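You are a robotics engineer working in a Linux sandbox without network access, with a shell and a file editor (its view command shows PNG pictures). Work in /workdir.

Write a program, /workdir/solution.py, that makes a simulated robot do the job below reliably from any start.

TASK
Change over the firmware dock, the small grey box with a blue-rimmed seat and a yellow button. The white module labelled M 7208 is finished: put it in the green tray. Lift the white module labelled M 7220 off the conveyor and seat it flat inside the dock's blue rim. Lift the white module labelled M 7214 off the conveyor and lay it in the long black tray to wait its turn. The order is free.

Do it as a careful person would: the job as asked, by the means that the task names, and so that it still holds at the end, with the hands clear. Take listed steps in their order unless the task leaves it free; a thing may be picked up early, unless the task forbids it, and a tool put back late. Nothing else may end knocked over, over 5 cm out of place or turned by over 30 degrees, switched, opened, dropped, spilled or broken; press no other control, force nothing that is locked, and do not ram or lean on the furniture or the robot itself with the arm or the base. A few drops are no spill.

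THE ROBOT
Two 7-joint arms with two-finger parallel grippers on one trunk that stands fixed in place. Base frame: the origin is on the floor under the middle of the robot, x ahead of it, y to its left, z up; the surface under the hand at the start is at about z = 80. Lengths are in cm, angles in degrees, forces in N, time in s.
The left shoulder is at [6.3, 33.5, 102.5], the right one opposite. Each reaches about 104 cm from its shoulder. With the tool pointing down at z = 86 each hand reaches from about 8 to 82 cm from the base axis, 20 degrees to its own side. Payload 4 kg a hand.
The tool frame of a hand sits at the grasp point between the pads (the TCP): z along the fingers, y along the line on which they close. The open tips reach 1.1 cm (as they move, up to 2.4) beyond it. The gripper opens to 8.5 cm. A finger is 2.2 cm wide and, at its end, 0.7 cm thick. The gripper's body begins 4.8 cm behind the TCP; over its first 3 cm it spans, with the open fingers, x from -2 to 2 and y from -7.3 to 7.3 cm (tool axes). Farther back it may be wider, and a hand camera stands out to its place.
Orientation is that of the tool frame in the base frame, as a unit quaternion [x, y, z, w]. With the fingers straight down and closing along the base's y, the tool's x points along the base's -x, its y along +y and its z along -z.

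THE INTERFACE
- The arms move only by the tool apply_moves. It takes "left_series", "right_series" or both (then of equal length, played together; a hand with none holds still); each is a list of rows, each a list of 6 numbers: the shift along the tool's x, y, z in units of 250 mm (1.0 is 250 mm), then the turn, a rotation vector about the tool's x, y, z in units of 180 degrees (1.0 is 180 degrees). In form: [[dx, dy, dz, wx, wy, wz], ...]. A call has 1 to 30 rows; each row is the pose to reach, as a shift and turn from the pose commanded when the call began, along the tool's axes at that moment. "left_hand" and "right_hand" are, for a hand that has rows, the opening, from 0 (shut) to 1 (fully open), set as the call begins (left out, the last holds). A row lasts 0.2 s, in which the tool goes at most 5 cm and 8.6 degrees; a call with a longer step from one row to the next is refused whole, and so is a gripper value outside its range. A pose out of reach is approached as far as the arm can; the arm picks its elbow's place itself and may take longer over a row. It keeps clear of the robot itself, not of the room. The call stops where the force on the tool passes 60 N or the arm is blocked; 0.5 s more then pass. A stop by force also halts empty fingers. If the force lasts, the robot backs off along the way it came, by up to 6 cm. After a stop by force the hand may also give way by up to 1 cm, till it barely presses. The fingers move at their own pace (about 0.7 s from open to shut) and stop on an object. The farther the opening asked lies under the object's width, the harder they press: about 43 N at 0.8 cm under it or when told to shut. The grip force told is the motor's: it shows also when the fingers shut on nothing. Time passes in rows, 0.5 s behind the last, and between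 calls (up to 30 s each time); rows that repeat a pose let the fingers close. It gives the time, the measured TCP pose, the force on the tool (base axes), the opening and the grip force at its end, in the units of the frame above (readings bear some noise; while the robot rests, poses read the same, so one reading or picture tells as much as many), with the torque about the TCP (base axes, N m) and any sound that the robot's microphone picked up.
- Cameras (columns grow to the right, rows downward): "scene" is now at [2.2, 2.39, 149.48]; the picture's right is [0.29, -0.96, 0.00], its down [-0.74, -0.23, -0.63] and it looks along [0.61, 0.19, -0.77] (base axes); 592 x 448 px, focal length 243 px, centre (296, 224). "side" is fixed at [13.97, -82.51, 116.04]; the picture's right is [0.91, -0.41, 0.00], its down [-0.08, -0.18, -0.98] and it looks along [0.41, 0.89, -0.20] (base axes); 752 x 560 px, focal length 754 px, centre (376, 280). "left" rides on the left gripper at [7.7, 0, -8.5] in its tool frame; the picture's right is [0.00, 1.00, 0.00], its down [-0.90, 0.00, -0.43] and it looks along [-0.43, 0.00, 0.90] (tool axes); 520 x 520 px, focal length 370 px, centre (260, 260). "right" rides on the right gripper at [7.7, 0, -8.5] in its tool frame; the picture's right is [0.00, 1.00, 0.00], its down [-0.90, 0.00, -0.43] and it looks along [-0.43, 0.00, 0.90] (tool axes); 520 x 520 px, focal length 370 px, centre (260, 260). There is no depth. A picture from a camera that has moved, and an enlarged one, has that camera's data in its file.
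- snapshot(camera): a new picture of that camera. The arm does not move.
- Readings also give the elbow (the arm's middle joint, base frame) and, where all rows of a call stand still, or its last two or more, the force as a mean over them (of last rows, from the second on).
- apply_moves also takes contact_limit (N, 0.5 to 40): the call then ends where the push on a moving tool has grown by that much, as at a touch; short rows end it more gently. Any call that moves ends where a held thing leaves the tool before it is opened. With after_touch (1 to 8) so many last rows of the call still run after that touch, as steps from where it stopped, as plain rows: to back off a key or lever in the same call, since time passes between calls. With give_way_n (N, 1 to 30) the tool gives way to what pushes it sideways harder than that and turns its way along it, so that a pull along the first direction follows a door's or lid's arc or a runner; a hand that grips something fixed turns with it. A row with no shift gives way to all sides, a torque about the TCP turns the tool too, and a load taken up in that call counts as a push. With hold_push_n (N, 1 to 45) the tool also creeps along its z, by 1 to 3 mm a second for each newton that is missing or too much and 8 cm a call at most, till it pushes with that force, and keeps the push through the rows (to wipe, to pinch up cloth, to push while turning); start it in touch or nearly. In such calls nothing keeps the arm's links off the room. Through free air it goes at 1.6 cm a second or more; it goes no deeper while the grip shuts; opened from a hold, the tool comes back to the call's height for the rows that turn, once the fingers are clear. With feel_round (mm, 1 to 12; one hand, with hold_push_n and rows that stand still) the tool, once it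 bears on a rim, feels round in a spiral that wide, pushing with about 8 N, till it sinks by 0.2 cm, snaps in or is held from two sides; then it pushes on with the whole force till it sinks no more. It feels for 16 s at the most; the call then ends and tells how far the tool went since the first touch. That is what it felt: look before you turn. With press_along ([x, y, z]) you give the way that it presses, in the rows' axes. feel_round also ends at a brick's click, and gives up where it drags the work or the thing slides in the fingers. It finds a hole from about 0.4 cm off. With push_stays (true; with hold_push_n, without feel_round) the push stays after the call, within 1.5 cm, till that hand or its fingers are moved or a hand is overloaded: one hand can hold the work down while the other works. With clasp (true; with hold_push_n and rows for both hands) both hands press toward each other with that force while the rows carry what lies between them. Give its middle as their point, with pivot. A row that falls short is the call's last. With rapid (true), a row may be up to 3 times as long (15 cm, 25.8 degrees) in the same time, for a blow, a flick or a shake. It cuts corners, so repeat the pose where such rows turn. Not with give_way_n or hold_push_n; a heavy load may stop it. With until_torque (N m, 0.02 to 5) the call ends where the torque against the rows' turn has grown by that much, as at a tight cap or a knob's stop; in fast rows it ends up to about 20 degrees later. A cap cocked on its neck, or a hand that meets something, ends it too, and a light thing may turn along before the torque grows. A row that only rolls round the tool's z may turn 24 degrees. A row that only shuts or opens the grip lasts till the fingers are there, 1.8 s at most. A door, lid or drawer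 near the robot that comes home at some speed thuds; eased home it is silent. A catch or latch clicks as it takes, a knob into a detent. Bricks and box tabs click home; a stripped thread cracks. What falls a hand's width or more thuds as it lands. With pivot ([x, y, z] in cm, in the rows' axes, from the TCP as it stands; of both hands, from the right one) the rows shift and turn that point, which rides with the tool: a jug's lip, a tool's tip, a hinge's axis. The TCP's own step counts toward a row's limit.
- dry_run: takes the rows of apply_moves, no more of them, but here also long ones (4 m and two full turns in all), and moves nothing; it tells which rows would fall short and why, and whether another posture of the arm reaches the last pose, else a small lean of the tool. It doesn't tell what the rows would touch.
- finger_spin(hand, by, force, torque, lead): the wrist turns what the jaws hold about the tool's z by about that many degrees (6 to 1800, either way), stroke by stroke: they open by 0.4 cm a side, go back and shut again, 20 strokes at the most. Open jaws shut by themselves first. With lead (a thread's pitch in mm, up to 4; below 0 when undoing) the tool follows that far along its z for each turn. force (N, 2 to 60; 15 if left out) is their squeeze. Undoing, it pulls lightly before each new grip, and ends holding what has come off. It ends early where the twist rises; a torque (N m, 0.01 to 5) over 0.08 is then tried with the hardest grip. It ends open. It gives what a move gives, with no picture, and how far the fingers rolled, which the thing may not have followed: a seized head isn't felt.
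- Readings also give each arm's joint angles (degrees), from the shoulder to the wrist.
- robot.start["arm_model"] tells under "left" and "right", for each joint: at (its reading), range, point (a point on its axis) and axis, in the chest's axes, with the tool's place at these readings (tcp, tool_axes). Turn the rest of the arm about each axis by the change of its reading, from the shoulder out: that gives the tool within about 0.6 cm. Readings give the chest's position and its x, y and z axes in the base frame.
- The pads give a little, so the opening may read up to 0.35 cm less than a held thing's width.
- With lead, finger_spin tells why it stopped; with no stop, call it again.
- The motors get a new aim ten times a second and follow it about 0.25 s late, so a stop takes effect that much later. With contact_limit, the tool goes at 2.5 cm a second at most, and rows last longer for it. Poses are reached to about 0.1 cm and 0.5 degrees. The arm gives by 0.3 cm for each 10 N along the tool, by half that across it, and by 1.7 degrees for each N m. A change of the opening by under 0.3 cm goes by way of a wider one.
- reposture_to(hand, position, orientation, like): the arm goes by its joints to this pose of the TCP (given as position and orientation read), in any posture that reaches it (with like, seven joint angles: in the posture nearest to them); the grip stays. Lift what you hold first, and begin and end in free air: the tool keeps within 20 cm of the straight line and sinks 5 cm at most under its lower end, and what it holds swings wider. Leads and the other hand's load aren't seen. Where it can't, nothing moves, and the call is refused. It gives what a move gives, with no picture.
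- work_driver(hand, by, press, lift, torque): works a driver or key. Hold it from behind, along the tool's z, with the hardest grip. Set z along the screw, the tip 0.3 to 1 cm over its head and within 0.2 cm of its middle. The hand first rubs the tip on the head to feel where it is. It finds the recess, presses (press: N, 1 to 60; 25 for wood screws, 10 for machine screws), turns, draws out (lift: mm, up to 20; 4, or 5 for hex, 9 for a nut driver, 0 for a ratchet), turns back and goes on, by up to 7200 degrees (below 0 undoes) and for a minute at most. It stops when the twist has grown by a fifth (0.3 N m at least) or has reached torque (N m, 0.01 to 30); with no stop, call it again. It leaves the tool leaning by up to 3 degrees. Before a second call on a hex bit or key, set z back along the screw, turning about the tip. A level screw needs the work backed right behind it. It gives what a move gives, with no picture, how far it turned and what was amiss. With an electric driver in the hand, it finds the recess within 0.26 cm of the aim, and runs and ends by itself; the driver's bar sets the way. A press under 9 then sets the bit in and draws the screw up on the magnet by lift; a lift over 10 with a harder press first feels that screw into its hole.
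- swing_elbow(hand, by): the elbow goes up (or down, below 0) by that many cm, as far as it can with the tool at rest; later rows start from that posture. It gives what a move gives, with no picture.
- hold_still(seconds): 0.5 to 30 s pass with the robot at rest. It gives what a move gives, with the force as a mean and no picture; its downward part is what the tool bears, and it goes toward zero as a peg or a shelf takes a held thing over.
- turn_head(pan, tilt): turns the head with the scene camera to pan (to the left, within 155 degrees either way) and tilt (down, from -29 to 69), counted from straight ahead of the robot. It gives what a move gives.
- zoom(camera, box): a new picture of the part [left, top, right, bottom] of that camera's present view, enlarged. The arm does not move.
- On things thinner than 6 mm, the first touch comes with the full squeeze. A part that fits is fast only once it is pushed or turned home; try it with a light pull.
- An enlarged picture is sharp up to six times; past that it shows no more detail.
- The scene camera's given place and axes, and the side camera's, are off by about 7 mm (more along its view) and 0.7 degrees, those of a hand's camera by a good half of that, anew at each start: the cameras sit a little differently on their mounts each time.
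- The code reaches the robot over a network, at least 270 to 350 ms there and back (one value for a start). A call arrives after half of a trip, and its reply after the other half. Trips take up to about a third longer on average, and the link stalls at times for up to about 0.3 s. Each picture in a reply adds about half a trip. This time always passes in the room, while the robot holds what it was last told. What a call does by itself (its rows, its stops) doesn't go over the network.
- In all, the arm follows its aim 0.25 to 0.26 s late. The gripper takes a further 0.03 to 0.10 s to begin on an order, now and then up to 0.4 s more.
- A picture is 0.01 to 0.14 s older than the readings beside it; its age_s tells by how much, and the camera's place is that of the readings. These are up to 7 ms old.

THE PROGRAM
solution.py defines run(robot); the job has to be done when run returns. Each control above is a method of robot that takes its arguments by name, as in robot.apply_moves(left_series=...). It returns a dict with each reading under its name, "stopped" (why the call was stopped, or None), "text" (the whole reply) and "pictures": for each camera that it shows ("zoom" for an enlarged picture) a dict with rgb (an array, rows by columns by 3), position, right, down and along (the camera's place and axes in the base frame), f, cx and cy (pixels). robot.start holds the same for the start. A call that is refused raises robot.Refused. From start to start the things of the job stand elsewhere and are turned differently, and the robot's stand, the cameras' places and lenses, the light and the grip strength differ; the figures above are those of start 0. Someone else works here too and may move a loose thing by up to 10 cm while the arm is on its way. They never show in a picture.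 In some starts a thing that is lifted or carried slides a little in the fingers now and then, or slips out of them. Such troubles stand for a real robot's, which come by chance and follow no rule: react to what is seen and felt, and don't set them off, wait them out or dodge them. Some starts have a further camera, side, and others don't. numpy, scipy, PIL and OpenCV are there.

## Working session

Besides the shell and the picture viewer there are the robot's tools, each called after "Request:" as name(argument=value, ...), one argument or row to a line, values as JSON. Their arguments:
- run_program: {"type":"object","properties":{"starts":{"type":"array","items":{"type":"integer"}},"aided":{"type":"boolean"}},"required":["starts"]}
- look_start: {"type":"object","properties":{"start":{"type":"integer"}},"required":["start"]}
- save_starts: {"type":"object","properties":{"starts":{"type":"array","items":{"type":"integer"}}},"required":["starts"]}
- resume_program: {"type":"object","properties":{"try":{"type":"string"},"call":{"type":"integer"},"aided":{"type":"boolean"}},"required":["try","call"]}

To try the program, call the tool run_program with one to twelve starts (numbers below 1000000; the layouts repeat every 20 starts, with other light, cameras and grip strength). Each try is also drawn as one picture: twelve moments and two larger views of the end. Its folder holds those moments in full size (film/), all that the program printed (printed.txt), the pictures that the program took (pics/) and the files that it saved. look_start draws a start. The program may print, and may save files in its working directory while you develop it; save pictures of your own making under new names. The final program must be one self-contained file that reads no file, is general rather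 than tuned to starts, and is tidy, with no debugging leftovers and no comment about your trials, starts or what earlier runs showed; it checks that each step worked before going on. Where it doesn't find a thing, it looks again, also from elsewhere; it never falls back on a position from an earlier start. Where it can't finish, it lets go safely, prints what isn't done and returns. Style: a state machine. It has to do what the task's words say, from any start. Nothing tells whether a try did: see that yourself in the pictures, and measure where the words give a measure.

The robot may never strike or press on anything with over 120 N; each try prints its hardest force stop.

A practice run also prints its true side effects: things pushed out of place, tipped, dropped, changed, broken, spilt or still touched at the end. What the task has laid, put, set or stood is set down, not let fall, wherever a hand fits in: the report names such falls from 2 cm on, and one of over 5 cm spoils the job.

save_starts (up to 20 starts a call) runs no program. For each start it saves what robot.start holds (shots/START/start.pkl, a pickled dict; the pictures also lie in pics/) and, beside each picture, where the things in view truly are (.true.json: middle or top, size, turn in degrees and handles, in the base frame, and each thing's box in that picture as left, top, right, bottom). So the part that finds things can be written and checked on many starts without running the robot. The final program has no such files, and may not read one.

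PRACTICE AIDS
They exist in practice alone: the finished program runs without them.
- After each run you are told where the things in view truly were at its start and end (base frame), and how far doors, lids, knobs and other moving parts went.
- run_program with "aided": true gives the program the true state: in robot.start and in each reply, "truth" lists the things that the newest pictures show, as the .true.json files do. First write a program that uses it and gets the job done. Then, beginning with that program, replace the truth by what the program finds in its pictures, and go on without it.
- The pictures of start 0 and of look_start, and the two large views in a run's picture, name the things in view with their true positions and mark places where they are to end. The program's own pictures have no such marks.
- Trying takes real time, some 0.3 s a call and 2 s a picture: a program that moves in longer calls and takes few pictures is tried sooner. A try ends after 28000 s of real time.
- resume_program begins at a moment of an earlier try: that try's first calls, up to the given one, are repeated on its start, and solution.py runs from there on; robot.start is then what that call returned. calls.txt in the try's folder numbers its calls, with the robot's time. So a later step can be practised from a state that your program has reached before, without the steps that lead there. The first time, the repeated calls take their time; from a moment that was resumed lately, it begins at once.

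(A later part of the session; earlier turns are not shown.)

Request:
run_program(
  starts=[100,101,106,107,108,109,111,112,115,117,118,119],
)

```text
start 100: the program ran to its end; ended at 227 s after 97 calls; force stops 0; side effects: none; picture: runs/012_start100/film.png
truly, at the start (base frame, cm): radio module middle [55.0, -25.5, 84.0], turned -90.0 degrees; green pass tray top [28.9, 41.4, 80.4], turned 74.0 degrees; radio module middle [89.9, -3.0, 91.5], turned -4.0 degrees; firmware dock seat top [55.0, -25.5, 82.5], turned -90.0 degrees; radio module middle [74.5, 18.0, 91.5], turned -11.0 degrees; black parts tray top [41.9, -11.4, 80.4], turned -174.0 degrees; parts tray middle [41.9, -11.4, 81.1], turned -174.0 degrees; belt direction switch middle [52.8, 35.0, 88.6], turned to -25.0 degrees (shut -25.0, open 25.0); firmware button middle [53.5, -34.5, 83.3], slid to -0.0 (shut 0.0, open 0.4); shuttle switch middle [60.3, 35.0, 88.6], turned to -25.0 degrees (shut -25.0, open 25.0)
truly, at the end (base frame, cm): radio module middle [28.9, 41.4, 81.9], turned -106.0 degrees; green pass tray top [28.9, 41.4, 80.4], turned 74.0 degrees; radio module middle [55.0, -25.5, 84.0], turned -90.0 degrees; firmware dock seat top [55.0, -25.5, 82.5], turned -90.0 degrees; radio module middle [44.4, -11.3, 81.9], turned 5.0 degrees; black parts tray top [41.9, -11.4, 80.4], turned -174.0 degrees; pass tray middle [28.9, 41.4, 81.2], turned 74.0 degrees; main switch middle [54.5, 53.5, 87.4], turned to 90.0 degrees (shut 0.0, open 90.0); belt start button middle [54.0, 46.5, 86.8], slid to -0.0 (shut 0.0, open 0.4)
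truly, parts that move: belt direction switch turns from -25 (shut) to 25 (open) degrees: -25 at the start, -25 to -25 on the way, -25 at the end; firmware button slides from 0 (shut) to 4 (open) mm: -0 at the start, -0 to -0 on the way, -0 at the end; shuttle switch turns from -25 (shut) to 25 (open) degrees: -25 at the start, -25 to -25 on the way, -25 at the end; main switch turns from 0 (shut) to 90 (open) degrees: 90 at the start, 90 to 90 on the way, 90 at the end; belt start button slides from 0 (shut) to 4 (open) mm: -0 at the start, -0 to -0 on the way, -0 at the end; kitchen scale tare button slides from 0 (shut) to 2 (open) mm: -0 at the start, -0 to -0 on the way, -0 at the end; test button slides from 0 (shut) to 4 (open) mm: -0 at the start, -0 to -0 on the way, -0 at the end; lid a lever turns from -25 (shut) to 25 (open) degrees: 25 at the start, 25 to 25 on the way, 25 at the end
M 7208 lies in the green tray.
M 7220 lies in the dock.
M 7214 lies in the black tray.
The changeover is done.

start 101: the program ran to its end; ended at 250 s after 105 calls; force stops 0; side effects: none; picture: runs/012_start101/film.png
truly, at the start (base frame, cm): radio module middle [55.0, -25.5, 84.0], turned -90.0 degrees; green pass tray top [39.1, 11.2, 80.4], turned -105.0 degrees; radio module middle [71.1, 3.0, 91.5], turned 98.0 degrees; firmware dock seat top [55.0, -25.5, 82.5], turned -90.0 degrees; radio module middle [91.0, 20.8, 91.5], turned -157.0 degrees; black parts tray top [33.0, -15.4, 80.4], turned 2.0 degrees; belt direction switch middle [52.8, 35.0, 88.6], turned to -25.0 degrees (shut -25.0, open 25.0); parts tray middle [33.0, -15.4, 81.1], turned 2.0 degrees; pass tray middle [39.1, 11.2, 81.2], turned -105.0 degrees; firmware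 button middle [53.5, -34.5, 83.3], slid to -0.0 (shut 0.0, open 0.4); shuttle switch middle [60.3, 35.0, 88.6], turned to -25.0 degrees (shut -25.0, open 25.0); belt stop button middle [54.0, 41.0, 86.8], slid to -0.0 (shut 0.0, open 0.4); reset button middle [61.2, 41.0, 86.8], slid to -0.0 (shut 0.0, open 0.4); belt start button middle [54.0, 46.5, 86.8], slid to -0.0 (shut 0.0, open 0.4); belt speed dial middle [61.2, 46.5, 87.2], turned to 90.0 degrees (shut 0.0, open 180.0)
truly, at the end (base frame, cm): radio module middle [39.1, 11.1, 81.9], turned 165.0 degrees; green pass tray top [39.1, 11.2, 80.4], turned -105.0 degrees; radio module middle [55.0, -25.5, 84.0], turned -89.0 degrees; firmware dock seat top [55.0, -25.5, 82.5], turned -90.0 degrees; radio module middle [28.8, -15.5, 81.9], turned 12.0 degrees; black parts tray top [33.0, -15.4, 80.4], turned 2.0 degrees; main switch middle [54.5, 53.5, 87.4], turned to 90.0 degrees (shut 0.0, open 90.0); belt start button middle [54.0, 46.5, 86.8], slid to -0.0 (shut 0.0, open 0.4)
truly, parts that move: belt direction switch turns from -25 (shut) to 25 (open) degrees: -25 at the start, -25 to -25 on the way, -25 at the end; firmware button slides from 0 (shut) to 4 (open) mm: -0 at the start, -0 to -0 on the way, -0 at the end; shuttle switch turns from -25 (shut) to 25 (open) degrees: -25 at the start, -25 to -25 on the way, -25 at the end; belt stop button slides from 0 (shut) to 4 (open) mm: -0 at the start, -0 to -0 on the way, -0 at the end; reset button slides from 0 (shut) to 4 (open) mm: -0 at the start, -0 to -0 on the way, -0 at the end; belt start button slides from 0 (shut) to 4 (open) mm: -0 at the start, -0 to -0 on the way, -0 at the end; belt speed dial turns from 0 (shut) to 180 (open) degrees: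 90 at the start, 90 to 90 on the way, 90 at the end; main switch turns from 0 (shut) to 90 (open) degrees: 90 at the start, 90 to 90 on the way, 90 at the end
M 7208 lies in the green tray.
M 7220 lies in the dock.
M 7214 lies in the black tray.
The changeover is done.

start 106: the program ran to its end; ended at 233 s after 103 calls; force stops 0; side effects: none; picture: runs/012_start106/film.png
truly, at the start (base frame, cm): radio module middle [55.0, -25.5, 84.0], turned -90.0 degrees; green pass tray top [27.3, 20.5, 80.4], turned 123.0 degrees; radio module middle [80.2, -4.5, 91.5], turned -7.0 degrees; firmware dock seat top [55.0, -25.5, 82.5], turned -90.0 degrees; radio module middle [82.9, 6.2, 91.5], turned 152.0 degrees; black parts tray top [33.4, -9.4, 80.4], turned 3.0 degrees; parts tray middle [33.4, -9.4, 81.1], turned 3.0 degrees; firmware button middle [53.5, -34.5, 83.3], slid to -0.0 (shut 0.0, open 0.4); belt direction switch middle [52.8, 35.0, 88.6], turned to -25.0 degrees (shut -25.0, open 25.0); shuttle switch middle [60.3, 35.0, 88.6], turned to -25.0 degrees (shut -25.0, open 25.0); pass tray middle [27.3, 20.5, 81.2], turned 123.0 degrees; circuit board middle [71.6, -28.5, 86.1], turned -90.0 degrees; belt stop button middle [54.0, 41.0, 86.8], slid to -0.0 (shut 0.0, open 0.4); circuit board middle [75.1, -28.5, 86.1], turned -90.0 degrees; reset button middle [61.2, 41.0, 86.8], slid to -0.0 (shut 0.0, open 0.4); board rack middle [74.1, -28.5, 83.0], turned -90.0 degrees
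truly, at the end (base frame, cm): radio module middle [27.3, 20.6, 81.9], turned -57.0 degrees; green pass tray top [27.3, 20.5, 80.4], turned 123.0 degrees; radio module middle [55.1, -25.6, 84.0], turned -90.0 degrees; firmware dock seat top [55.0, -25.5, 82.5], turned -90.0 degrees; radio module middle [34.4, -9.3, 81.9], turned 3.0 degrees; black parts tray top [33.4, -9.4, 80.4], turned 3.0 degrees; belt start button middle [54.0, 46.5, 86.8], slid to -0.0 (shut 0.0, open 0.4)
truly, parts that move: firmware button slides from 0 (shut) to 4 (open) mm: -0 at the start, -0 to -0 on the way, -0 at the end; belt direction switch turns from -25 (shut) to 25 (open) degrees: -25 at the start, -25 to -25 on the way, -25 at the end; shuttle switch turns from -25 (shut) to 25 (open) degrees: -25 at the start, -25 to -25 on the way, -25 at the end; belt stop button slides from 0 (shut) to 4 (open) mm: -0 at the start, -0 to -0 on the way, -0 at the end; reset button slides from 0 (shut) to 4 (open) mm: -0 at the start, -0 to -0 on the way, -0 at the end; main switch turns from 0 (shut) to 90 (open) degrees: 90 at the start, 90 to 90 on the way, 90 at the end; belt start button slides from 0 (shut) to 4 (open) mm: -0 at the start, -0 to -0 on the way, -0 at the end; test button slides from 0 (shut) to 4 (open) mm: -0 at the start, -0 to -0 on the way, -0 at the end
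M 7208 lies in the green tray.
M 7220 lies in the dock.
M 7214 lies in the black tray.
The changeover is done.

start 107: the program ran to its end; ended at 297 s after 116 calls; force stops 0; side effects: none; picture: runs/012_start107/film.png
truly, at the start (base frame, cm): radio module middle [55.0, -25.5, 84.0], turned -90.0 degrees; green pass tray top [31.0, 33.1, 80.4], turned -3.0 degrees; radio module middle [69.7, -1.6, 91.5], turned -78.0 degrees; firmware dock seat top [55.0, -25.5, 82.5], turned -90.0 degrees; radio module middle [82.7, 5.9, 91.5], turned 173.0 degrees; black parts tray top [50.1, 2.2, 80.4], turned -84.0 degrees; belt direction switch middle [52.8, 35.0, 88.6], turned to -25.0 degrees (shut -25.0, open 25.0); pass tray middle [31.0, 33.1, 81.2], turned -3.0 degrees; firmware button middle [53.5, -34.5, 83.3], slid to -0.0 (shut 0.0, open 0.4); shuttle switch middle [60.3, 35.0, 88.6], turned to -25.0 degrees (shut -25.0, open 25.0)
truly, at the end (base frame, cm): radio module middle [31.7, 33.2, 81.9], turned 87.0 degrees; green pass tray top [31.0, 33.1, 80.4], turned -3.0 degrees; radio module middle [55.0, -25.6, 84.0], turned -90.0 degrees; firmware dock seat top [55.0, -25.5, 82.5], turned -90.0 degrees; radio module middle [50.2, 2.2, 81.9], turned 96.0 degrees; black parts tray top [50.1, 2.2, 80.4], turned -84.0 degrees; main switch middle [54.5, 53.5, 87.4], turned to 90.0 degrees (shut 0.0, open 90.0); pass tray middle [31.0, 33.1, 81.2], turned -3.0 degrees; belt start button middle [54.0, 46.5, 86.8], slid to -0.0 (shut 0.0, open 0.4)
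truly, parts that move: belt direction switch turns from -25 (shut) to 25 (open) degrees: -25 at the start, -25 to -25 on the way, -25 at the end; firmware button slides from 0 (shut) to 4 (open) mm: -0 at the start, -0 to -0 on the way, -0 at the end; shuttle switch turns from -25 (shut) to 25 (open) degrees: -25 at the start, -25 to -25 on the way, -25 at the end; main switch turns from 0 (shut) to 90 (open) degrees: 90 at the start, 90 to 90 on the way, 90 at the end; belt start button slides from 0 (shut) to 4 (open) mm: -0 at the start, -0 to -0 on the way, -0 at the end; test button slides from 0 (shut) to 4 (open) mm: -0 at the start, -0 to -0 on the way, -0 at the end; lid a lever turns from -25 (shut) to 25 (open) degrees: 25 at the start, 25 to 25 on the way, 25 at the end; lid b lever turns from -25 (shut) to 25 (open) degrees: 25 at the start, 25 to 25 on the way, 25 at the end
M 7208 lies in the green tray.
M 7220 lies in the dock.
M 7214 lies in the black tray.
The changeover is done.

start 108: the program ran to its end; ended at 307 s after 117 calls; force stops 0; side effects: none; picture: runs/012_start108/film.png
truly, at the start (base frame, cm): radio module middle [60.0, -25.5, 84.0], turned -90.0 degrees; green pass tray top [36.1, 51.7, 80.4], turned -40.0 degrees; radio module middle [80.3, 8.6, 91.5], turned -94.0 degrees; firmware dock seat top [60.0, -25.5, 82.5], turned -90.0 degrees; radio module middle [85.6, 20.9, 91.5], turned -16.0 degrees; black parts tray top [41.5, -2.4, 80.4], turned -177.0 degrees; parts tray middle [41.5, -2.4, 81.1], turned -177.0 degrees; belt direction switch middle [57.8, 35.0, 88.6], turned to -25.0 degrees (shut -25.0, open 25.0); firmware button middle [58.5, -34.5, 83.3], slid to -0.0 (shut 0.0, open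 0.4); shuttle switch middle [65.3, 35.0, 88.6], turned to -25.0 degrees (shut -25.0, open 25.0); belt stop button middle [59.0, 41.0, 86.8], slid to -0.0 (shut 0.0, open 0.4); belt start button middle [59.0, 46.5, 86.8], slid to -0.0 (shut 0.0, open 0.4); reset button middle [66.2, 41.0, 86.8], slid to -0.0 (shut 0.0, open 0.4)
truly, at the end (base frame, cm): radio module middle [36.1, 51.6, 81.9], turned 140.0 degrees; green pass tray top [36.1, 51.7, 80.4], turned -40.0 degrees; radio module middle [60.0, -25.6, 84.0], turned -90.0 degrees; firmware dock seat top [60.0, -25.5, 82.5], turned -90.0 degrees; radio module middle [47.8, -2.0, 81.9], turned 4.0 degrees; black parts tray top [41.5, -2.4, 80.4], turned -177.0 degrees; pass tray middle [36.1, 51.7, 81.2], turned -40.0 degrees
truly, parts that move: belt direction switch turns from -25 (shut) to 25 (open) degrees: -25 at the start, -25 to -25 on the way, -25 at the end; firmware button slides from 0 (shut) to 4 (open) mm: -0 at the start, -0 to -0 on the way, -0 at the end; shuttle switch turns from -25 (shut) to 25 (open) degrees: -25 at the start, -25 to -25 on the way, -25 at the end; belt stop button slides from 0 (shut) to 4 (open) mm: -0 at the start, -0 to -0 on the way, -0 at the end; belt start button slides from 0 (shut) to 4 (open) mm: -0 at the start, -0 to -0 on the way, -0 at the end; reset button slides from 0 (shut) to 4 (open) mm: -0 at the start, -0 to -0 on the way, -0 at the end; test button slides from 0 (shut) to 4 (open) mm: -0 at the start, -0 to -0 on the way, -0 at the end; lid a lever turns from -25 (shut) to 25 (open) degrees: 25 at the start, 25 to 25 on the way, 25 at the end
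M 7208 lies in the green tray.
M 7220 lies in the dock.
M 7214 lies in the black tray.
The changeover is done.

start 109: the program ran to its end; ended at 284 s after 122 calls; force stops 0; side effects: none; picture: runs/012_start109/film.png
truly, at the start (base frame, cm): radio module middle [55.0, -25.5, 84.0], turned -90.0 degrees; green pass tray top [40.2, 21.4, 80.4], turned 109.0 degrees; radio module middle [87.3, -2.9, 91.5], turned 79.0 degrees; firmware dock seat top [55.0, -25.5, 82.5], turned -90.0 degrees; radio module middle [80.9, 16.1, 91.5], turned -124.0 degrees; black parts tray top [35.1, -12.4, 80.4], turned 122.0 degrees; parts tray middle [35.1, -12.4, 81.1], turned 122.0 degrees; belt direction switch middle [52.8, 35.0, 88.6], turned to -25.0 degrees (shut -25.0, open 25.0); pass tray middle [40.2, 21.4, 81.2], turned 109.0 degrees; shuttle switch middle [60.3, 35.0, 88.6], turned to -25.0 degrees (shut -25.0, open 25.0); firmware button middle [53.5, -34.5, 83.3], slid to -0.0 (shut 0.0, open 0.4); belt stop button middle [54.0, 41.0, 86.8], slid to -0.0 (shut 0.0, open 0.4); reset button middle [61.2, 41.0, 86.8], slid to -0.0 (shut 0.0, open 0.4); belt start button middle [54.0, 46.5, 86.8], slid to -0.0 (shut 0.0, open 0.4); belt speed dial middle [61.2, 46.5, 87.2], turned to 90.0 degrees (shut 0.0, open 180.0)
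truly, at the end (base frame, cm): radio module middle [40.2, 21.4, 81.9], turned -71.0 degrees; green pass tray top [40.2, 21.4, 80.4], turned 109.0 degrees; radio module middle [55.0, -25.4, 84.0], turned -90.0 degrees; firmware dock seat top [55.0, -25.5, 82.5], turned -90.0 degrees; radio module middle [34.9, -12.3, 81.9], turned -58.0 degrees; black parts tray top [35.1, -12.4, 80.4], turned 122.0 degrees
truly, parts that move: belt direction switch turns from -25 (shut) to 25 (open) degrees: -25 at the start, -25 to -25 on the way, -25 at the end; shuttle switch turns from -25 (shut) to 25 (open) degrees: -25 at the start, -25 to -25 on the way, -25 at the end; firmware button slides from 0 (shut) to 4 (open) mm: -0 at the start, -0 to -0 on the way, -0 at the end; belt stop button slides from 0 (shut) to 4 (open) mm: -0 at the start, -0 to -0 on the way, -0 at the end; reset button slides from 0 (shut) to 4 (open) mm: -0 at the start, -0 to -0 on the way, -0 at the end; belt start button slides from 0 (shut) to 4 (open) mm: -0 at the start, -0 to -0 on the way, -0 at the end; belt speed dial turns from 0 (shut) to 180 (open) degrees: 90 at the start, 90 to 90 on the way, 90 at the end; main switch turns from 0 (shut) to 90 (open) degrees: 90 at the start, 90 to 90 on the way, 90 at the end
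Setback: the module has slipped out of the fingers
M 7208 lies in the green tray.
M 7220 lies in the dock.
M 7214 lies in the black tray.
The changeover is done.

start 111: the program ran to its end; ended at 225 s after 101 calls; force stops 0; side effects: none; picture: runs/012_start111/film.png
truly, at the start (base frame, cm): radio module middle [55.0, -25.5, 84.0], turned -90.0 degrees; green pass tray top [33.0, 37.5, 80.4], turned 109.0 degrees; radio module middle [70.9, 1.7, 91.5], turned -114.0 degrees; firmware dock seat top [55.0, -25.5, 82.5], turned -90.0 degrees; radio module middle [83.7, 2.8, 91.5], turned 38.0 degrees; black parts tray top [40.8, 0.2, 80.4], turned 174.0 degrees; belt direction switch middle [52.8, 35.0, 88.6], turned to -25.0 degrees (shut -25.0, open 25.0); shuttle switch middle [60.3, 35.0, 88.6], turned to -25.0 degrees (shut -25.0, open 25.0); belt stop button middle [54.0, 41.0, 86.8], slid to -0.0 (shut 0.0, open 0.4); parts tray middle [40.8, 0.2, 81.1], turned 174.0 degrees; pass tray middle [33.0, 37.5, 81.2], turned 109.0 degrees; reset button middle [61.2, 41.0, 86.8], slid to -0.0 (shut 0.0, open 0.4); belt start button middle [54.0, 46.5, 86.8], slid to -0.0 (shut 0.0, open 0.4); firmware button middle [53.5, -34.5, 83.3], slid to -0.0 (shut 0.0, open 0.4); belt speed dial middle [61.2, 46.5, 87.2], turned to 90.0 degrees (shut 0.0, open 180.0)
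truly, at the end (base frame, cm): radio module middle [32.9, 37.5, 81.9], turned -71.0 degrees; green pass tray top [33.0, 37.5, 80.4], turned 109.0 degrees; radio module middle [55.0, -25.4, 84.0], turned -90.0 degrees; firmware dock seat top [55.0, -25.5, 82.5], turned -90.0 degrees; radio module middle [47.2, -0.3, 81.9], turned -7.0 degrees; black parts tray top [40.8, 0.2, 80.4], turned 174.0 degrees; pass tray middle [33.0, 37.5, 81.2], turned 109.0 degrees; main switch middle [54.5, 53.5, 87.4], turned to 90.0 degrees (shut 0.0, open 90.0); belt start button middle [54.0, 46.5, 86.8], slid to -0.0 (shut 0.0, open 0.4)
truly, parts that move: belt direction switch turns from -25 (shut) to 25 (open) degrees: -25 at the start, -25 to -25 on the way, -25 at the end; shuttle switch turns from -25 (shut) to 25 (open) degrees: -25 at the start, -25 to -25 on the way, -25 at the end; belt stop button slides from 0 (shut) to 4 (open) mm: -0 at the start, -0 to -0 on the way, -0 at the end; reset button slides from 0 (shut) to 4 (open) mm: -0 at the start, -0 to -0 on the way, -0 at the end; belt start button slides from 0 (shut) to 4 (open) mm: -0 at the start, -0 to -0 on the way, -0 at the end; firmware button slides from 0 (shut) to 4 (open) mm: -0 at the start, -0 to -0 on the way, -0 at the end; belt speed dial turns from 0 (shut) to 180 (open) degrees: 90 at the start, 90 to 90 on the way, 90 at the end; main switch turns from 0 (shut) to 90 (open) degrees: 90 at the start, 90 to 90 on the way, 90 at the end
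M 7208 lies in the green tray.
M 7220 lies in the dock.
M 7214 lies in the black tray.
The changeover is done.

start 112: the program ran to its end; ended at 243 s after 109 calls; force stops 0; side effects: none; picture: runs/012_start112/film.png
truly, at the start (base frame, cm): radio module middle [60.0, -40.5, 84.0], turned -90.0 degrees; green pass tray top [38.8, 29.1, 80.4], turned -117.0 degrees; radio module middle [80.4, -13.9, 91.5], turned 65.0 degrees; firmware dock seat top [60.0, -40.5, 82.5], turned -90.0 degrees; radio module middle [86.5, -0.8, 91.5], turned 25.0 degrees; black parts tray top [47.6, -13.0, 80.4], turned -14.0 degrees; belt direction switch middle [57.8, 20.0, 88.6], turned to -25.0 degrees (shut -25.0, open 25.0); pass tray middle [38.8, 29.1, 81.2], turned -117.0 degrees; belt stop button middle [59.0, 26.0, 86.8], slid to -0.0 (shut 0.0, open 0.4); shuttle switch middle [65.3, 20.0, 88.6], turned to -25.0 degrees (shut -25.0, open 25.0); parts tray middle [47.6, -13.0, 81.1], turned -14.0 degrees; belt start button middle [59.0, 31.5, 86.8], slid to -0.0 (shut 0.0, open 0.4); reset button middle [66.2, 26.0, 86.8], slid to -0.0 (shut 0.0, open 0.4)
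truly, at the end (base frame, cm): radio module middle [39.0, 29.2, 81.9], turned 62.0 degrees; green pass tray top [38.8, 29.1, 80.4], turned -118.0 degrees; radio module middle [60.1, -40.5, 84.0], turned -90.0 degrees; firmware dock seat top [60.0, -40.5, 82.5], turned -90.0 degrees; radio module middle [53.1, -14.3, 81.9], turned -14.0 degrees; black parts tray top [47.6, -13.0, 80.4], turned -14.0 degrees
truly, parts that move: belt direction switch turns from -25 (shut) to 25 (open) degrees: -25 at the start, -25 to -25 on the way, -25 at the end; belt stop button slides from 0 (shut) to 4 (open) mm: -0 at the start, -0 to -0 on the way, -0 at the end; shuttle switch turns from -25 (shut) to 25 (open) degrees: -25 at the start, -25 to -25 on the way, -25 at the end; belt start button slides from 0 (shut) to 4 (open) mm: -0 at the start, -0 to -0 on the way, -0 at the end; reset button slides from 0 (shut) to 4 (open) mm: -0 at the start, -0 to -0 on the way, -0 at the end; firmware button slides from 0 (shut) to 4 (open) mm: -0 at the start, -0 to -0 on the way, -0 at the end; test button slides from 0 (shut) to 4 (open) mm: -0 at the start, -0 to -0 on the way, -0 at the end; lid a lever turns from -25 (shut) to 25 (open) degrees: 25 at the start, 25 to 25 on the way, 25 at the end
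M 7208 lies in the green tray.
Setback: the module has slipped out of the fingers
M 7220 lies in the dock.
M 7214 lies in the black tray.
The changeover is done.

start 115: the program ran to its end; ended at 324 s after 129 calls; force stops 0; side effects: none; picture: runs/012_start115/film.png
truly, at the start (base frame, cm): radio module middle [55.0, -25.5, 84.0], turned -90.0 degrees; green pass tray top [31.6, 48.4, 80.4], turned -142.0 degrees; radio module middle [74.2, 18.7, 91.5], turned -131.0 degrees; firmware dock seat top [55.0, -25.5, 82.5], turned -90.0 degrees; radio module middle [88.7, 0.5, 91.5], turned -67.0 degrees; black parts tray top [58.0, 6.8, 80.4], turned -30.0 degrees; belt direction switch middle [52.8, 35.0, 88.6], turned to -25.0 degrees (shut -25.0, open 25.0); shuttle switch middle [60.3, 35.0, 88.6], turned to -25.0 degrees (shut -25.0, open 25.0); belt stop button middle [54.0, 41.0, 86.8], slid to -0.0 (shut 0.0, open 0.4); belt start button middle [54.0, 46.5, 86.8], slid to -0.0 (shut 0.0, open 0.4); reset button middle [61.2, 41.0, 86.8], slid to -0.0 (shut 0.0, open 0.4); belt speed dial middle [61.2, 46.5, 87.2], turned to 90.0 degrees (shut 0.0, open 180.0); main switch middle [54.5, 53.5, 87.4], turned to 90.0 degrees (shut 0.0, open 90.0); firmware button middle [53.5, -34.5, 83.3], slid to -0.0 (shut 0.0, open 0.4); parts tray middle [58.0, 6.8, 81.1], turned -30.0 degrees; emergency stop button middle [63.5, 53.5, 88.9], slid to 0.0 (shut 0.0, open 0.8)
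truly, at the end (base frame, cm): radio module middle [31.7, 48.4, 81.9], turned -142.0 degrees; green pass tray top [31.6, 48.4, 80.4], turned -142.0 degrees; radio module middle [55.0, -25.6, 84.0], turned -90.0 degrees; firmware dock seat top [55.0, -25.5, 82.5], turned -90.0 degrees; radio module middle [55.3, 8.3, 81.9], turned 60.0 degrees; black parts tray top [58.0, 6.8, 80.4], turned -30.0 degrees; pass tray middle [31.6, 48.4, 81.2], turned -142.0 degrees; main switch middle [54.5, 53.5, 87.4], turned to 90.0 degrees (shut 0.0, open 90.0); kitchen scale tare button middle [51.4, 64.5, 81.9], slid to -0.0 (shut 0.0, open 0.2); belt start button middle [54.0, 46.5, 86.8], slid to -0.0 (shut 0.0, open 0.4)
truly, parts that move: belt direction switch turns from -25 (shut) to 25 (open) degrees: -25 at the start, -25 to -25 on the way, -25 at the end; shuttle switch turns from -25 (shut) to 25 (open) degrees: -25 at the start, -25 to -25 on the way, -25 at the end; belt stop button slides from 0 (shut) to 4 (open) mm: -0 at the start, -0 to -0 on the way, -0 at the end; belt start button slides from 0 (shut) to 4 (open) mm: -0 at the start, -0 to -0 on the way, -0 at the end; reset button slides from 0 (shut) to 4 (open) mm: -0 at the start, -0 to -0 on the way, -0 at the end; belt speed dial turns from 0 (shut) to 180 (open) degrees: 90 at the start, 90 to 90 on the way, 90 at the end; main switch turns from 0 (shut) to 90 (open) degrees: 90 at the start, 90 to 90 on the way, 90 at the end; firmware button slides from 0 (shut) to 4 (open) mm: -0 at the start, -0 to -0 on the way, -0 at the end
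Setback: the module has slipped out of the fingers
M 7208 lies in the green tray.
M 7220 lies in the dock.
M 7214 lies in the black tray.
The changeover is done.

start 117: the program ran to its end; ended at 231 s after 100 calls; force stops 0; side effects: none; picture: runs/012_start117/film.png
truly, at the start (base frame, cm): radio module middle [55.0, -25.5, 84.0], turned -90.0 degrees; green pass tray top [36.9, 38.4, 80.4], turned -133.0 degrees; radio module middle [85.4, -4.1, 91.5], turned 1.0 degrees; firmware dock seat top [55.0, -25.5, 82.5], turned -90.0 degrees; radio module middle [71.9, 19.6, 91.5], turned 120.0 degrees; black parts tray top [48.4, 0.8, 80.4], turned -163.0 degrees; parts tray middle [48.4, 0.8, 81.1], turned -163.0 degrees; belt direction switch middle [52.8, 35.0, 88.6], turned to -25.0 degrees (shut -25.0, open 25.0); pass tray middle [36.9, 38.4, 81.2], turned -133.0 degrees; firmware button middle [53.5, -34.5, 83.3], slid to -0.0 (shut 0.0, open 0.4); shuttle switch middle [60.3, 35.0, 88.6], turned to -25.0 degrees (shut -25.0, open 25.0); belt stop button middle [54.0, 41.0, 86.8], slid to -0.0 (shut 0.0, open 0.4)
truly, at the end (base frame, cm): radio module middle [36.9, 38.5, 81.9], turned -133.0 degrees; green pass tray top [36.9, 38.4, 80.4], turned -133.0 degrees; radio module middle [55.0, -25.4, 84.0], turned -90.0 degrees; firmware dock seat top [55.0, -25.5, 82.5], turned -90.0 degrees; radio module middle [48.0, 0.6, 81.9], turned -163.0 degrees; black parts tray top [48.4, 0.8, 80.4], turned -163.0 degrees; main switch middle [54.5, 53.5, 87.4], turned to 90.0 degrees (shut 0.0, open 90.0); pass tray middle [36.9, 38.4, 81.2], turned -133.0 degrees; belt start button middle [54.0, 46.5, 86.8], slid to -0.0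 (shut 0.0, open 0.4)
truly, parts that move: belt direction switch turns from -25 (shut) to 25 (open) degrees: -25 at the start, -25 to -25 on the way, -25 at the end; firmware button slides from 0 (shut) to 4 (open) mm: -0 at the start, -0 to -0 on the way, -0 at the end; shuttle switch turns from -25 (shut) to 25 (open) degrees: -25 at the start, -25 to -25 on the way, -25 at the end; belt stop button slides from 0 (shut) to 4 (open) mm: -0 at the start, -0 to -0 on the way, -0 at the end; main switch turns from 0 (shut) to 90 (open) degrees: 90 at the start, 90 to 90 on the way, 90 at the end; belt start button slides from 0 (shut) to 4 (open) mm: -0 at the start, -0 to -0 on the way, -0 at the end; test button slides from 0 (shut) to 4 (open) mm: -0 at the start, -0 to -0 on the way, -0 at the end; lid a lever turns from -25 (shut) to 25 (open) degrees: 25 at the start, 25 to 25 on the way, 25 at the end
M 7208 lies in the green tray.
M 7220 lies in the dock.
M 7214 lies in the black tray.
The changeover is done.

start 118: the program ran to its end; ended at 220 s after 97 calls; force stops 0; side effects: none; picture: runs/012_start118/film.png
truly, at the start (base frame, cm): radio module middle [50.0, -30.5, 84.0], turned -90.0 degrees; green pass tray top [20.8, 42.4, 80.4], turned 3.0 degrees; radio module middle [70.6, -5.8, 91.5], turned 172.0 degrees; firmware dock seat top [50.0, -30.5, 82.5], turned -90.0 degrees; radio module middle [72.9, 14.1, 91.5], turned 12.0 degrees; black parts tray top [32.9, -7.3, 80.4], turned -77.0 degrees; belt direction switch middle [47.8, 30.0, 88.6], turned to -25.0 degrees (shut -25.0, open 25.0); parts tray middle [32.9, -7.3, 81.1], turned -77.0 degrees; shuttle switch middle [55.3, 30.0, 88.6], turned to -25.0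 degrees (shut -25.0, open 25.0); belt stop button middle [49.0, 36.0, 86.8], slid to -0.0 (shut 0.0, open 0.4)
truly, at the end (base frame, cm): radio module middle [21.6, 42.5, 81.9], turned -87.0 degrees; green pass tray top [20.8, 42.4, 80.4], turned 3.0 degrees; radio module middle [50.0, -30.6, 84.0], turned -90.0 degrees; firmware dock seat top [50.0, -30.5, 82.5], turned -90.0 degrees; radio module middle [33.0, -7.5, 81.9], turned -77.0 degrees; black parts tray top [32.9, -7.3, 80.4], turned -77.0 degrees; pass tray middle [20.8, 42.4, 81.2], turned 3.0 degrees; kitchen scale tare button middle [46.4, 59.5, 81.9], slid to -0.0 (shut 0.0, open 0.2); main switch middle [49.5, 48.5, 87.4], turned to 90.0 degrees (shut 0.0, open 90.0); test button middle [54.0, -65.0, 85.8], slid to -0.0 (shut 0.0, open 0.4); belt start button middle [49.0, 41.5, 86.8], slid to -0.0 (shut 0.0, open 0.4); lid a lever middle [56.2, -72.5, 87.6], turned to 25.0 degrees (shut -25.0, open 25.0); reject tray middle [51.1, -51.5, 81.2], turned -90.0 degrees; lid b lever middle [56.2, -77.2, 87.6], turned to 25.0 degrees (shut -25.0, open 25.0); lid c lever middle [53.8, -81.9, 87.6], turned to -25.0 degrees (shut -25.0, open 25.0)
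truly, parts that move: belt direction switch turns from -25 (shut) to 25 (open) degrees: -25 at the start, -25 to -25 on the way, -25 at the end; shuttle switch turns from -25 (shut) to 25 (open) degrees: -25 at the start, -25 to -25 on the way, -25 at the end; belt stop button slides from 0 (shut) to 4 (open) mm: -0 at the start, -0 to -0 on the way, -0 at the end; kitchen scale tare button slides from 0 (shut) to 2 (open) mm: -0 at the start, -0 to -0 on the way, -0 at the end; main switch turns from 0 (shut) to 90 (open) degrees: 90 at the start, 90 to 90 on the way, 90 at the end; belt start button slides from 0 (shut) to 4 (open) mm: -0 at the start, -0 to -0 on the way, -0 at the end; test button slides from 0 (shut) to 4 (open) mm: -0 at the start, -0 to -0 on the way, -0 at the end; lid a lever turns from -25 (shut) to 25 (open) degrees: 25 at the start, 25 to 25 on the way, 25 at the end
M 7208 lies in the green tray.
M 7220 lies in the dock.
M 7214 lies in the black tray.
The changeover is done.

start 119: the program ran to its end; ended at 281 s after 127 calls; force stops 0; side effects: none; picture: runs/012_start119/film.png
truly, at the start (base frame, cm): radio module middle [50.0, -30.5, 84.0], turned -90.0 degrees; green pass tray top [21.2, 21.5, 80.4], turned -167.0 degrees; radio module middle [80.2, 4.4, 91.5], turned 141.0 degrees; firmware dock seat top [50.0, -30.5, 82.5], turned -90.0 degrees; radio module middle [66.6, -7.6, 91.5], turned 52.0 degrees; black parts tray top [42.6, 6.8, 80.4], turned -84.0 degrees; belt direction switch middle [47.8, 30.0, 88.6], turned to -25.0 degrees (shut -25.0, open 25.0); parts tray middle [42.6, 6.8, 81.1], turned -84.0 degrees; shuttle switch middle [55.3, 30.0, 88.6], turned to -25.0 degrees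 (shut -25.0, open 25.0); pass tray middle [21.2, 21.5, 81.2], turned -167.0 degrees; belt stop button middle [49.0, 36.0, 86.8], slid to -0.0 (shut 0.0, open 0.4); reset button middle [56.2, 36.0, 86.8], slid to -0.0 (shut 0.0, open 0.4); belt start button middle [49.0, 41.5, 86.8], slid to -0.0 (shut 0.0, open 0.4); firmware button middle [48.5, -39.5, 83.3], slid to -0.0 (shut 0.0, open 0.4)
truly, at the end (base frame, cm): radio module middle [21.9, 21.7, 81.9], turned -78.0 degrees; green pass tray top [21.2, 21.5, 80.4], turned -167.0 degrees; radio module middle [50.1, -30.5, 84.0], turned -90.0 degrees; firmware dock seat top [50.0, -30.5, 82.5], turned -90.0 degrees; radio module middle [42.7, 6.7, 81.9], turned 96.0 degrees; black parts tray top [42.6, 6.8, 80.4], turned -84.0 degrees; main switch middle [49.5, 48.5, 87.4], turned to 90.0 degrees (shut 0.0, open 90.0); test button middle [54.0, -65.0, 85.8], slid to -0.0 (shut 0.0, open 0.4); belt start button middle [49.0, 41.5, 86.8], slid to -0.0 (shut 0.0, open 0.4); lid a lever middle [56.2, -72.5, 87.6], turned to 25.0 degrees (shut -25.0, open 25.0); lid b lever middle [56.2, -77.2, 87.6], turned to 25.0 degrees (shut -25.0, open 25.0); lid c lever middle [53.8, -81.9, 87.6], turned to -25.0 degrees (shut -25.0, open 25.0)
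truly, parts that move: belt direction switch turns from -25 (shut) to 25 (open) degrees: -25 at the start, -25 to -25 on the way, -25 at the end; shuttle switch turns from -25 (shut) to 25 (open) degrees: -25 at the start, -25 to -25 on the way, -25 at the end; belt stop button slides from 0 (shut) to 4 (open) mm: -0 at the start, -0 to -0 on the way, -0 at the end; reset button slides from 0 (shut) to 4 (open) mm: -0 at the start, -0 to -0 on the way, -0 at the end; belt start button slides from 0 (shut) to 4 (open) mm: -0 at the start, -0 to -0 on the way, -0 at the end; firmware button slides from 0 (shut) to 4 (open) mm: -0 at the start, -0 to -0 on the way, -0 at the end; main switch turns from 0 (shut) to 90 (open) degrees: 90 at the start, 90 to 90 on the way, 90 at the end; test button slides from 0 (shut) to 4 (open) mm: -0 at the start, -0 to -0 on the way, -0 at the end
M 7208 lies in the green tray.
M 7220 lies in the dock.
M 7214 lies in the black tray.
The changeover is done.
```

```bash
cd /workdir && wc -l solution.py && python3 -m py_compile solution.py && echo ok && grep -nE "open\(|pickle|truth|imwrite|\.save\(|DEBUG|debug|start [0-9]" solution.py | head; ls runs | tail -14; ls runs/012_start115
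```

```text
1657 solution.py
ok
011_start2
011_start4
012_start100
012_start101
012_start106
012_start107
012_start108
012_start109
012_start111
012_start112
012_start115
012_start117
012_start118
012_start119
calls.txt
film
film.png
pics
printed.txt
solution.py
```

```bash
cd /workdir && for d in runs/012_*; do echo "== $d"; cat $d/printed.txt | tail -12; done
```

```text
== runs/012_start100
M 7208 lies in the green tray.
M 7220 lies in the dock.
M 7214 lies in the black tray.
The changeover is done.
== runs/012_start101
M 7208 lies in the green tray.
M 7220 lies in the dock.
M 7214 lies in the black tray.
The changeover is done.
== runs/012_start106
M 7208 lies in the green tray.
M 7220 lies in the dock.
M 7214 lies in the black tray.
The changeover is done.
== runs/012_start107
M 7208 lies in the green tray.
M 7220 lies in the dock.
M 7214 lies in the black tray.
The changeover is done.
== runs/012_start108
M 7208 lies in the green tray.
M 7220 lies in the dock.
M 7214 lies in the black tray.
The changeover is done.
== runs/012_start109
Setback: the module has slipped out of the fingers
M 7208 lies in the green tray.
M 7220 lies in the dock.
M 7214 lies in the black tray.
The changeover is done.
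== runs/012_start111
M 7208 lies in the green tray.
M 7220 lies in the dock.
M 7214 lies in the black tray.
The changeover is done.
== runs/012_start112
M 7208 lies in the green tray.
Setback: the module has slipped out of the fingers
M 7220 lies in the dock.
M 7214 lies in the black tray.
The changeover is done.
== runs/012_start115
Setback: the module has slipped out of the fingers
M 7208 lies in the green tray.
M 7220 lies in the dock.
M 7214 lies in the black tray.
The changeover is done.
== runs/012_start117
M 7208 lies in the green tray.
M 7220 lies in the dock.
M 7214 lies in the black tray.
The changeover is done.
== runs/012_start118
M 7208 lies in the green tray.
M 7220 lies in the dock.
M 7214 lies in the black tray.
The changeover is done.
== runs/012_start119
M 7208 lies in the green tray.
M 7220 lies in the dock.
M 7214 lies in the black tray.
The changeover is done.
```

```bash
cd /workdir && for d in runs/012_*; do cmp $d/solution.py solution.py && echo "$d same"; done
```

```text
runs/012_start100 same
runs/012_start101 same
runs/012_start106 same
runs/012_start107 same
runs/012_start108 same
runs/012_start109 same
runs/012_start111 same
runs/012_start112 same
runs/012_start115 same
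runs/012_start117 same
runs/012_start118 same
runs/012_start119 same
```

View /workdir/runs/012_start115/film.png

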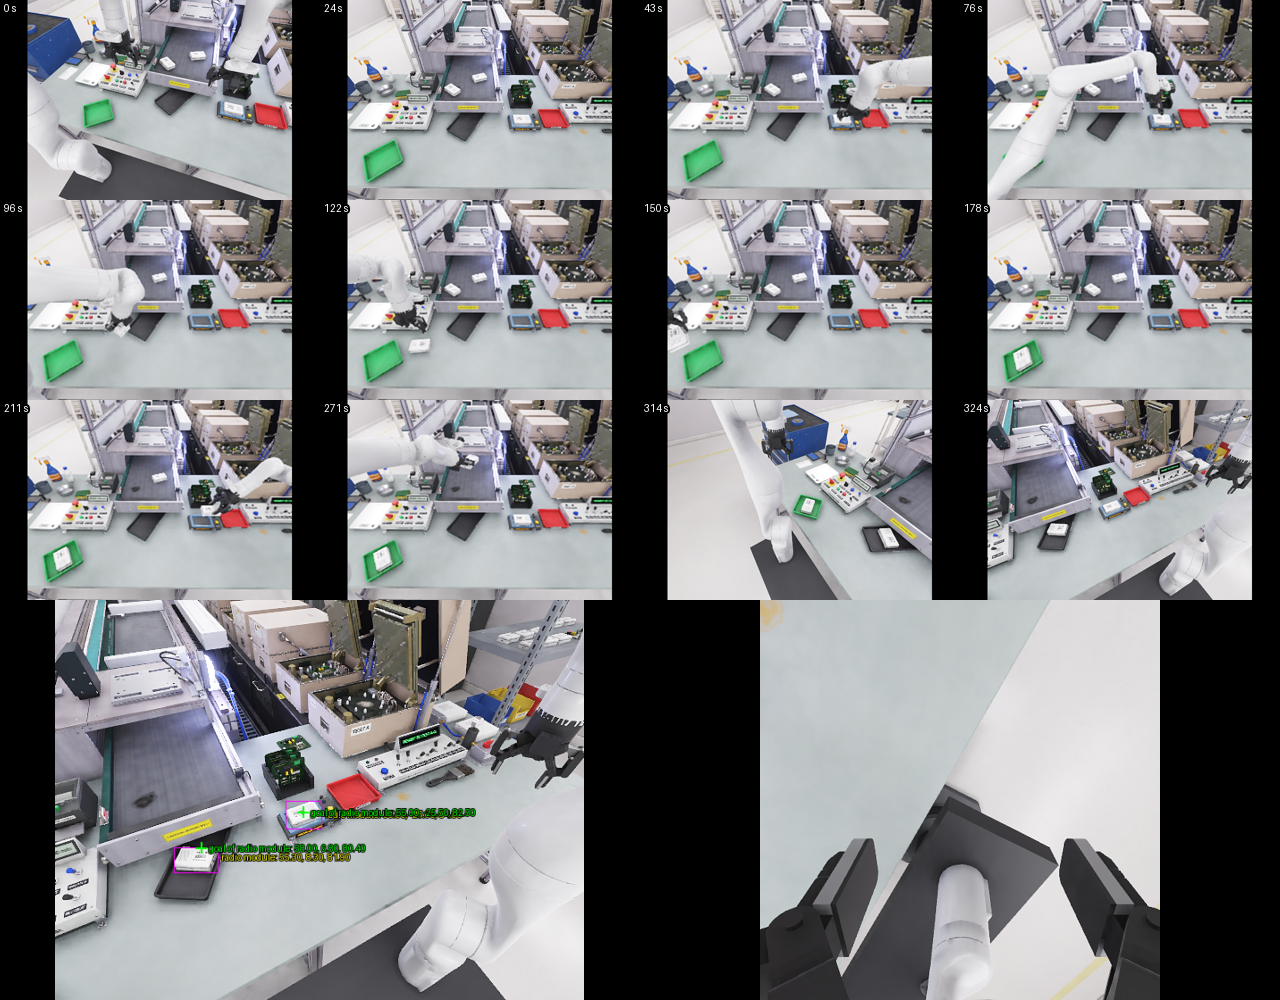

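View /workdir/runs/012_start112/film.png

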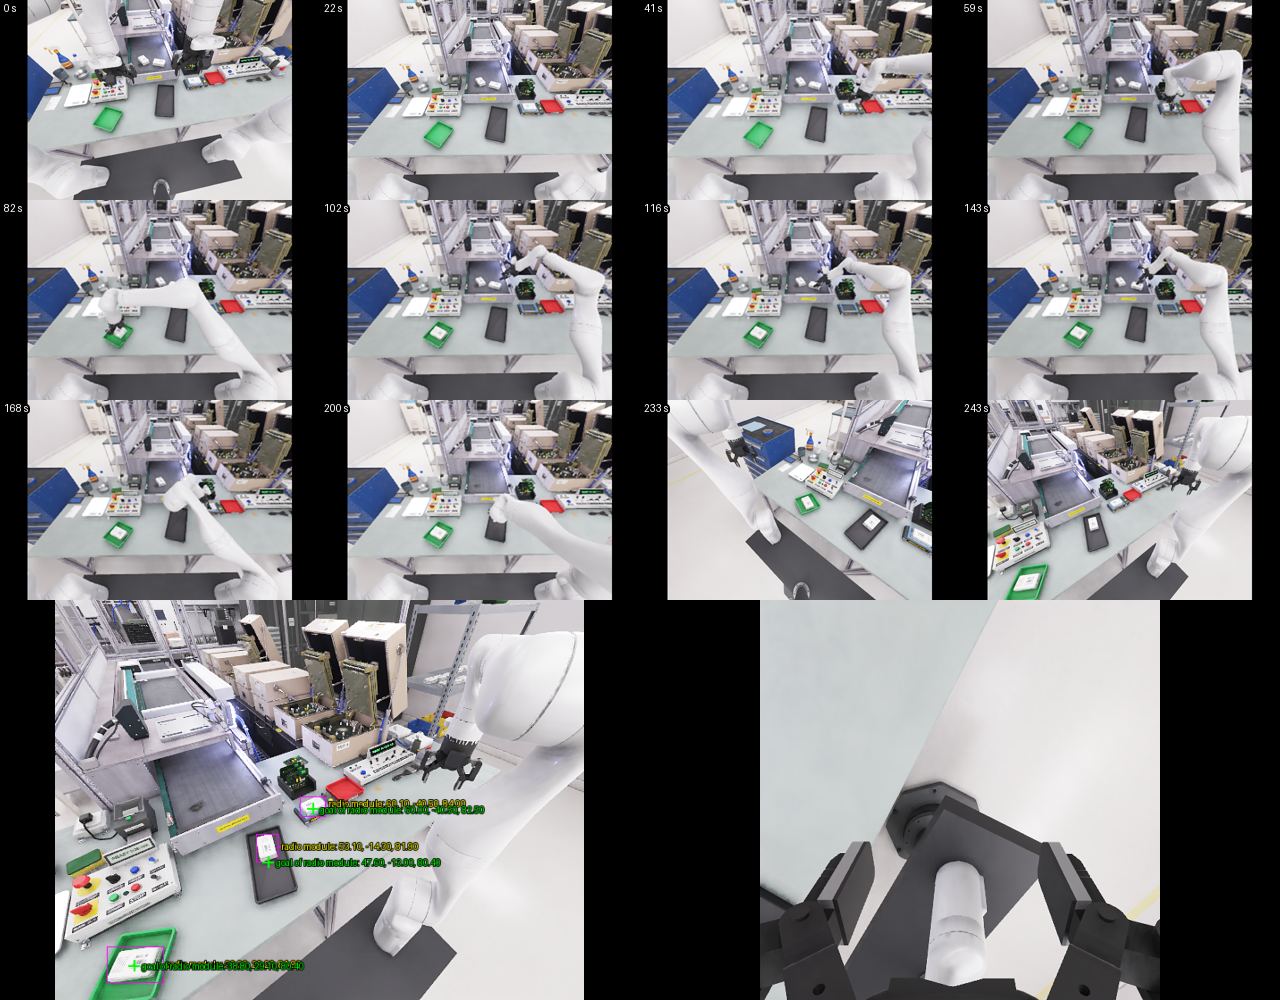

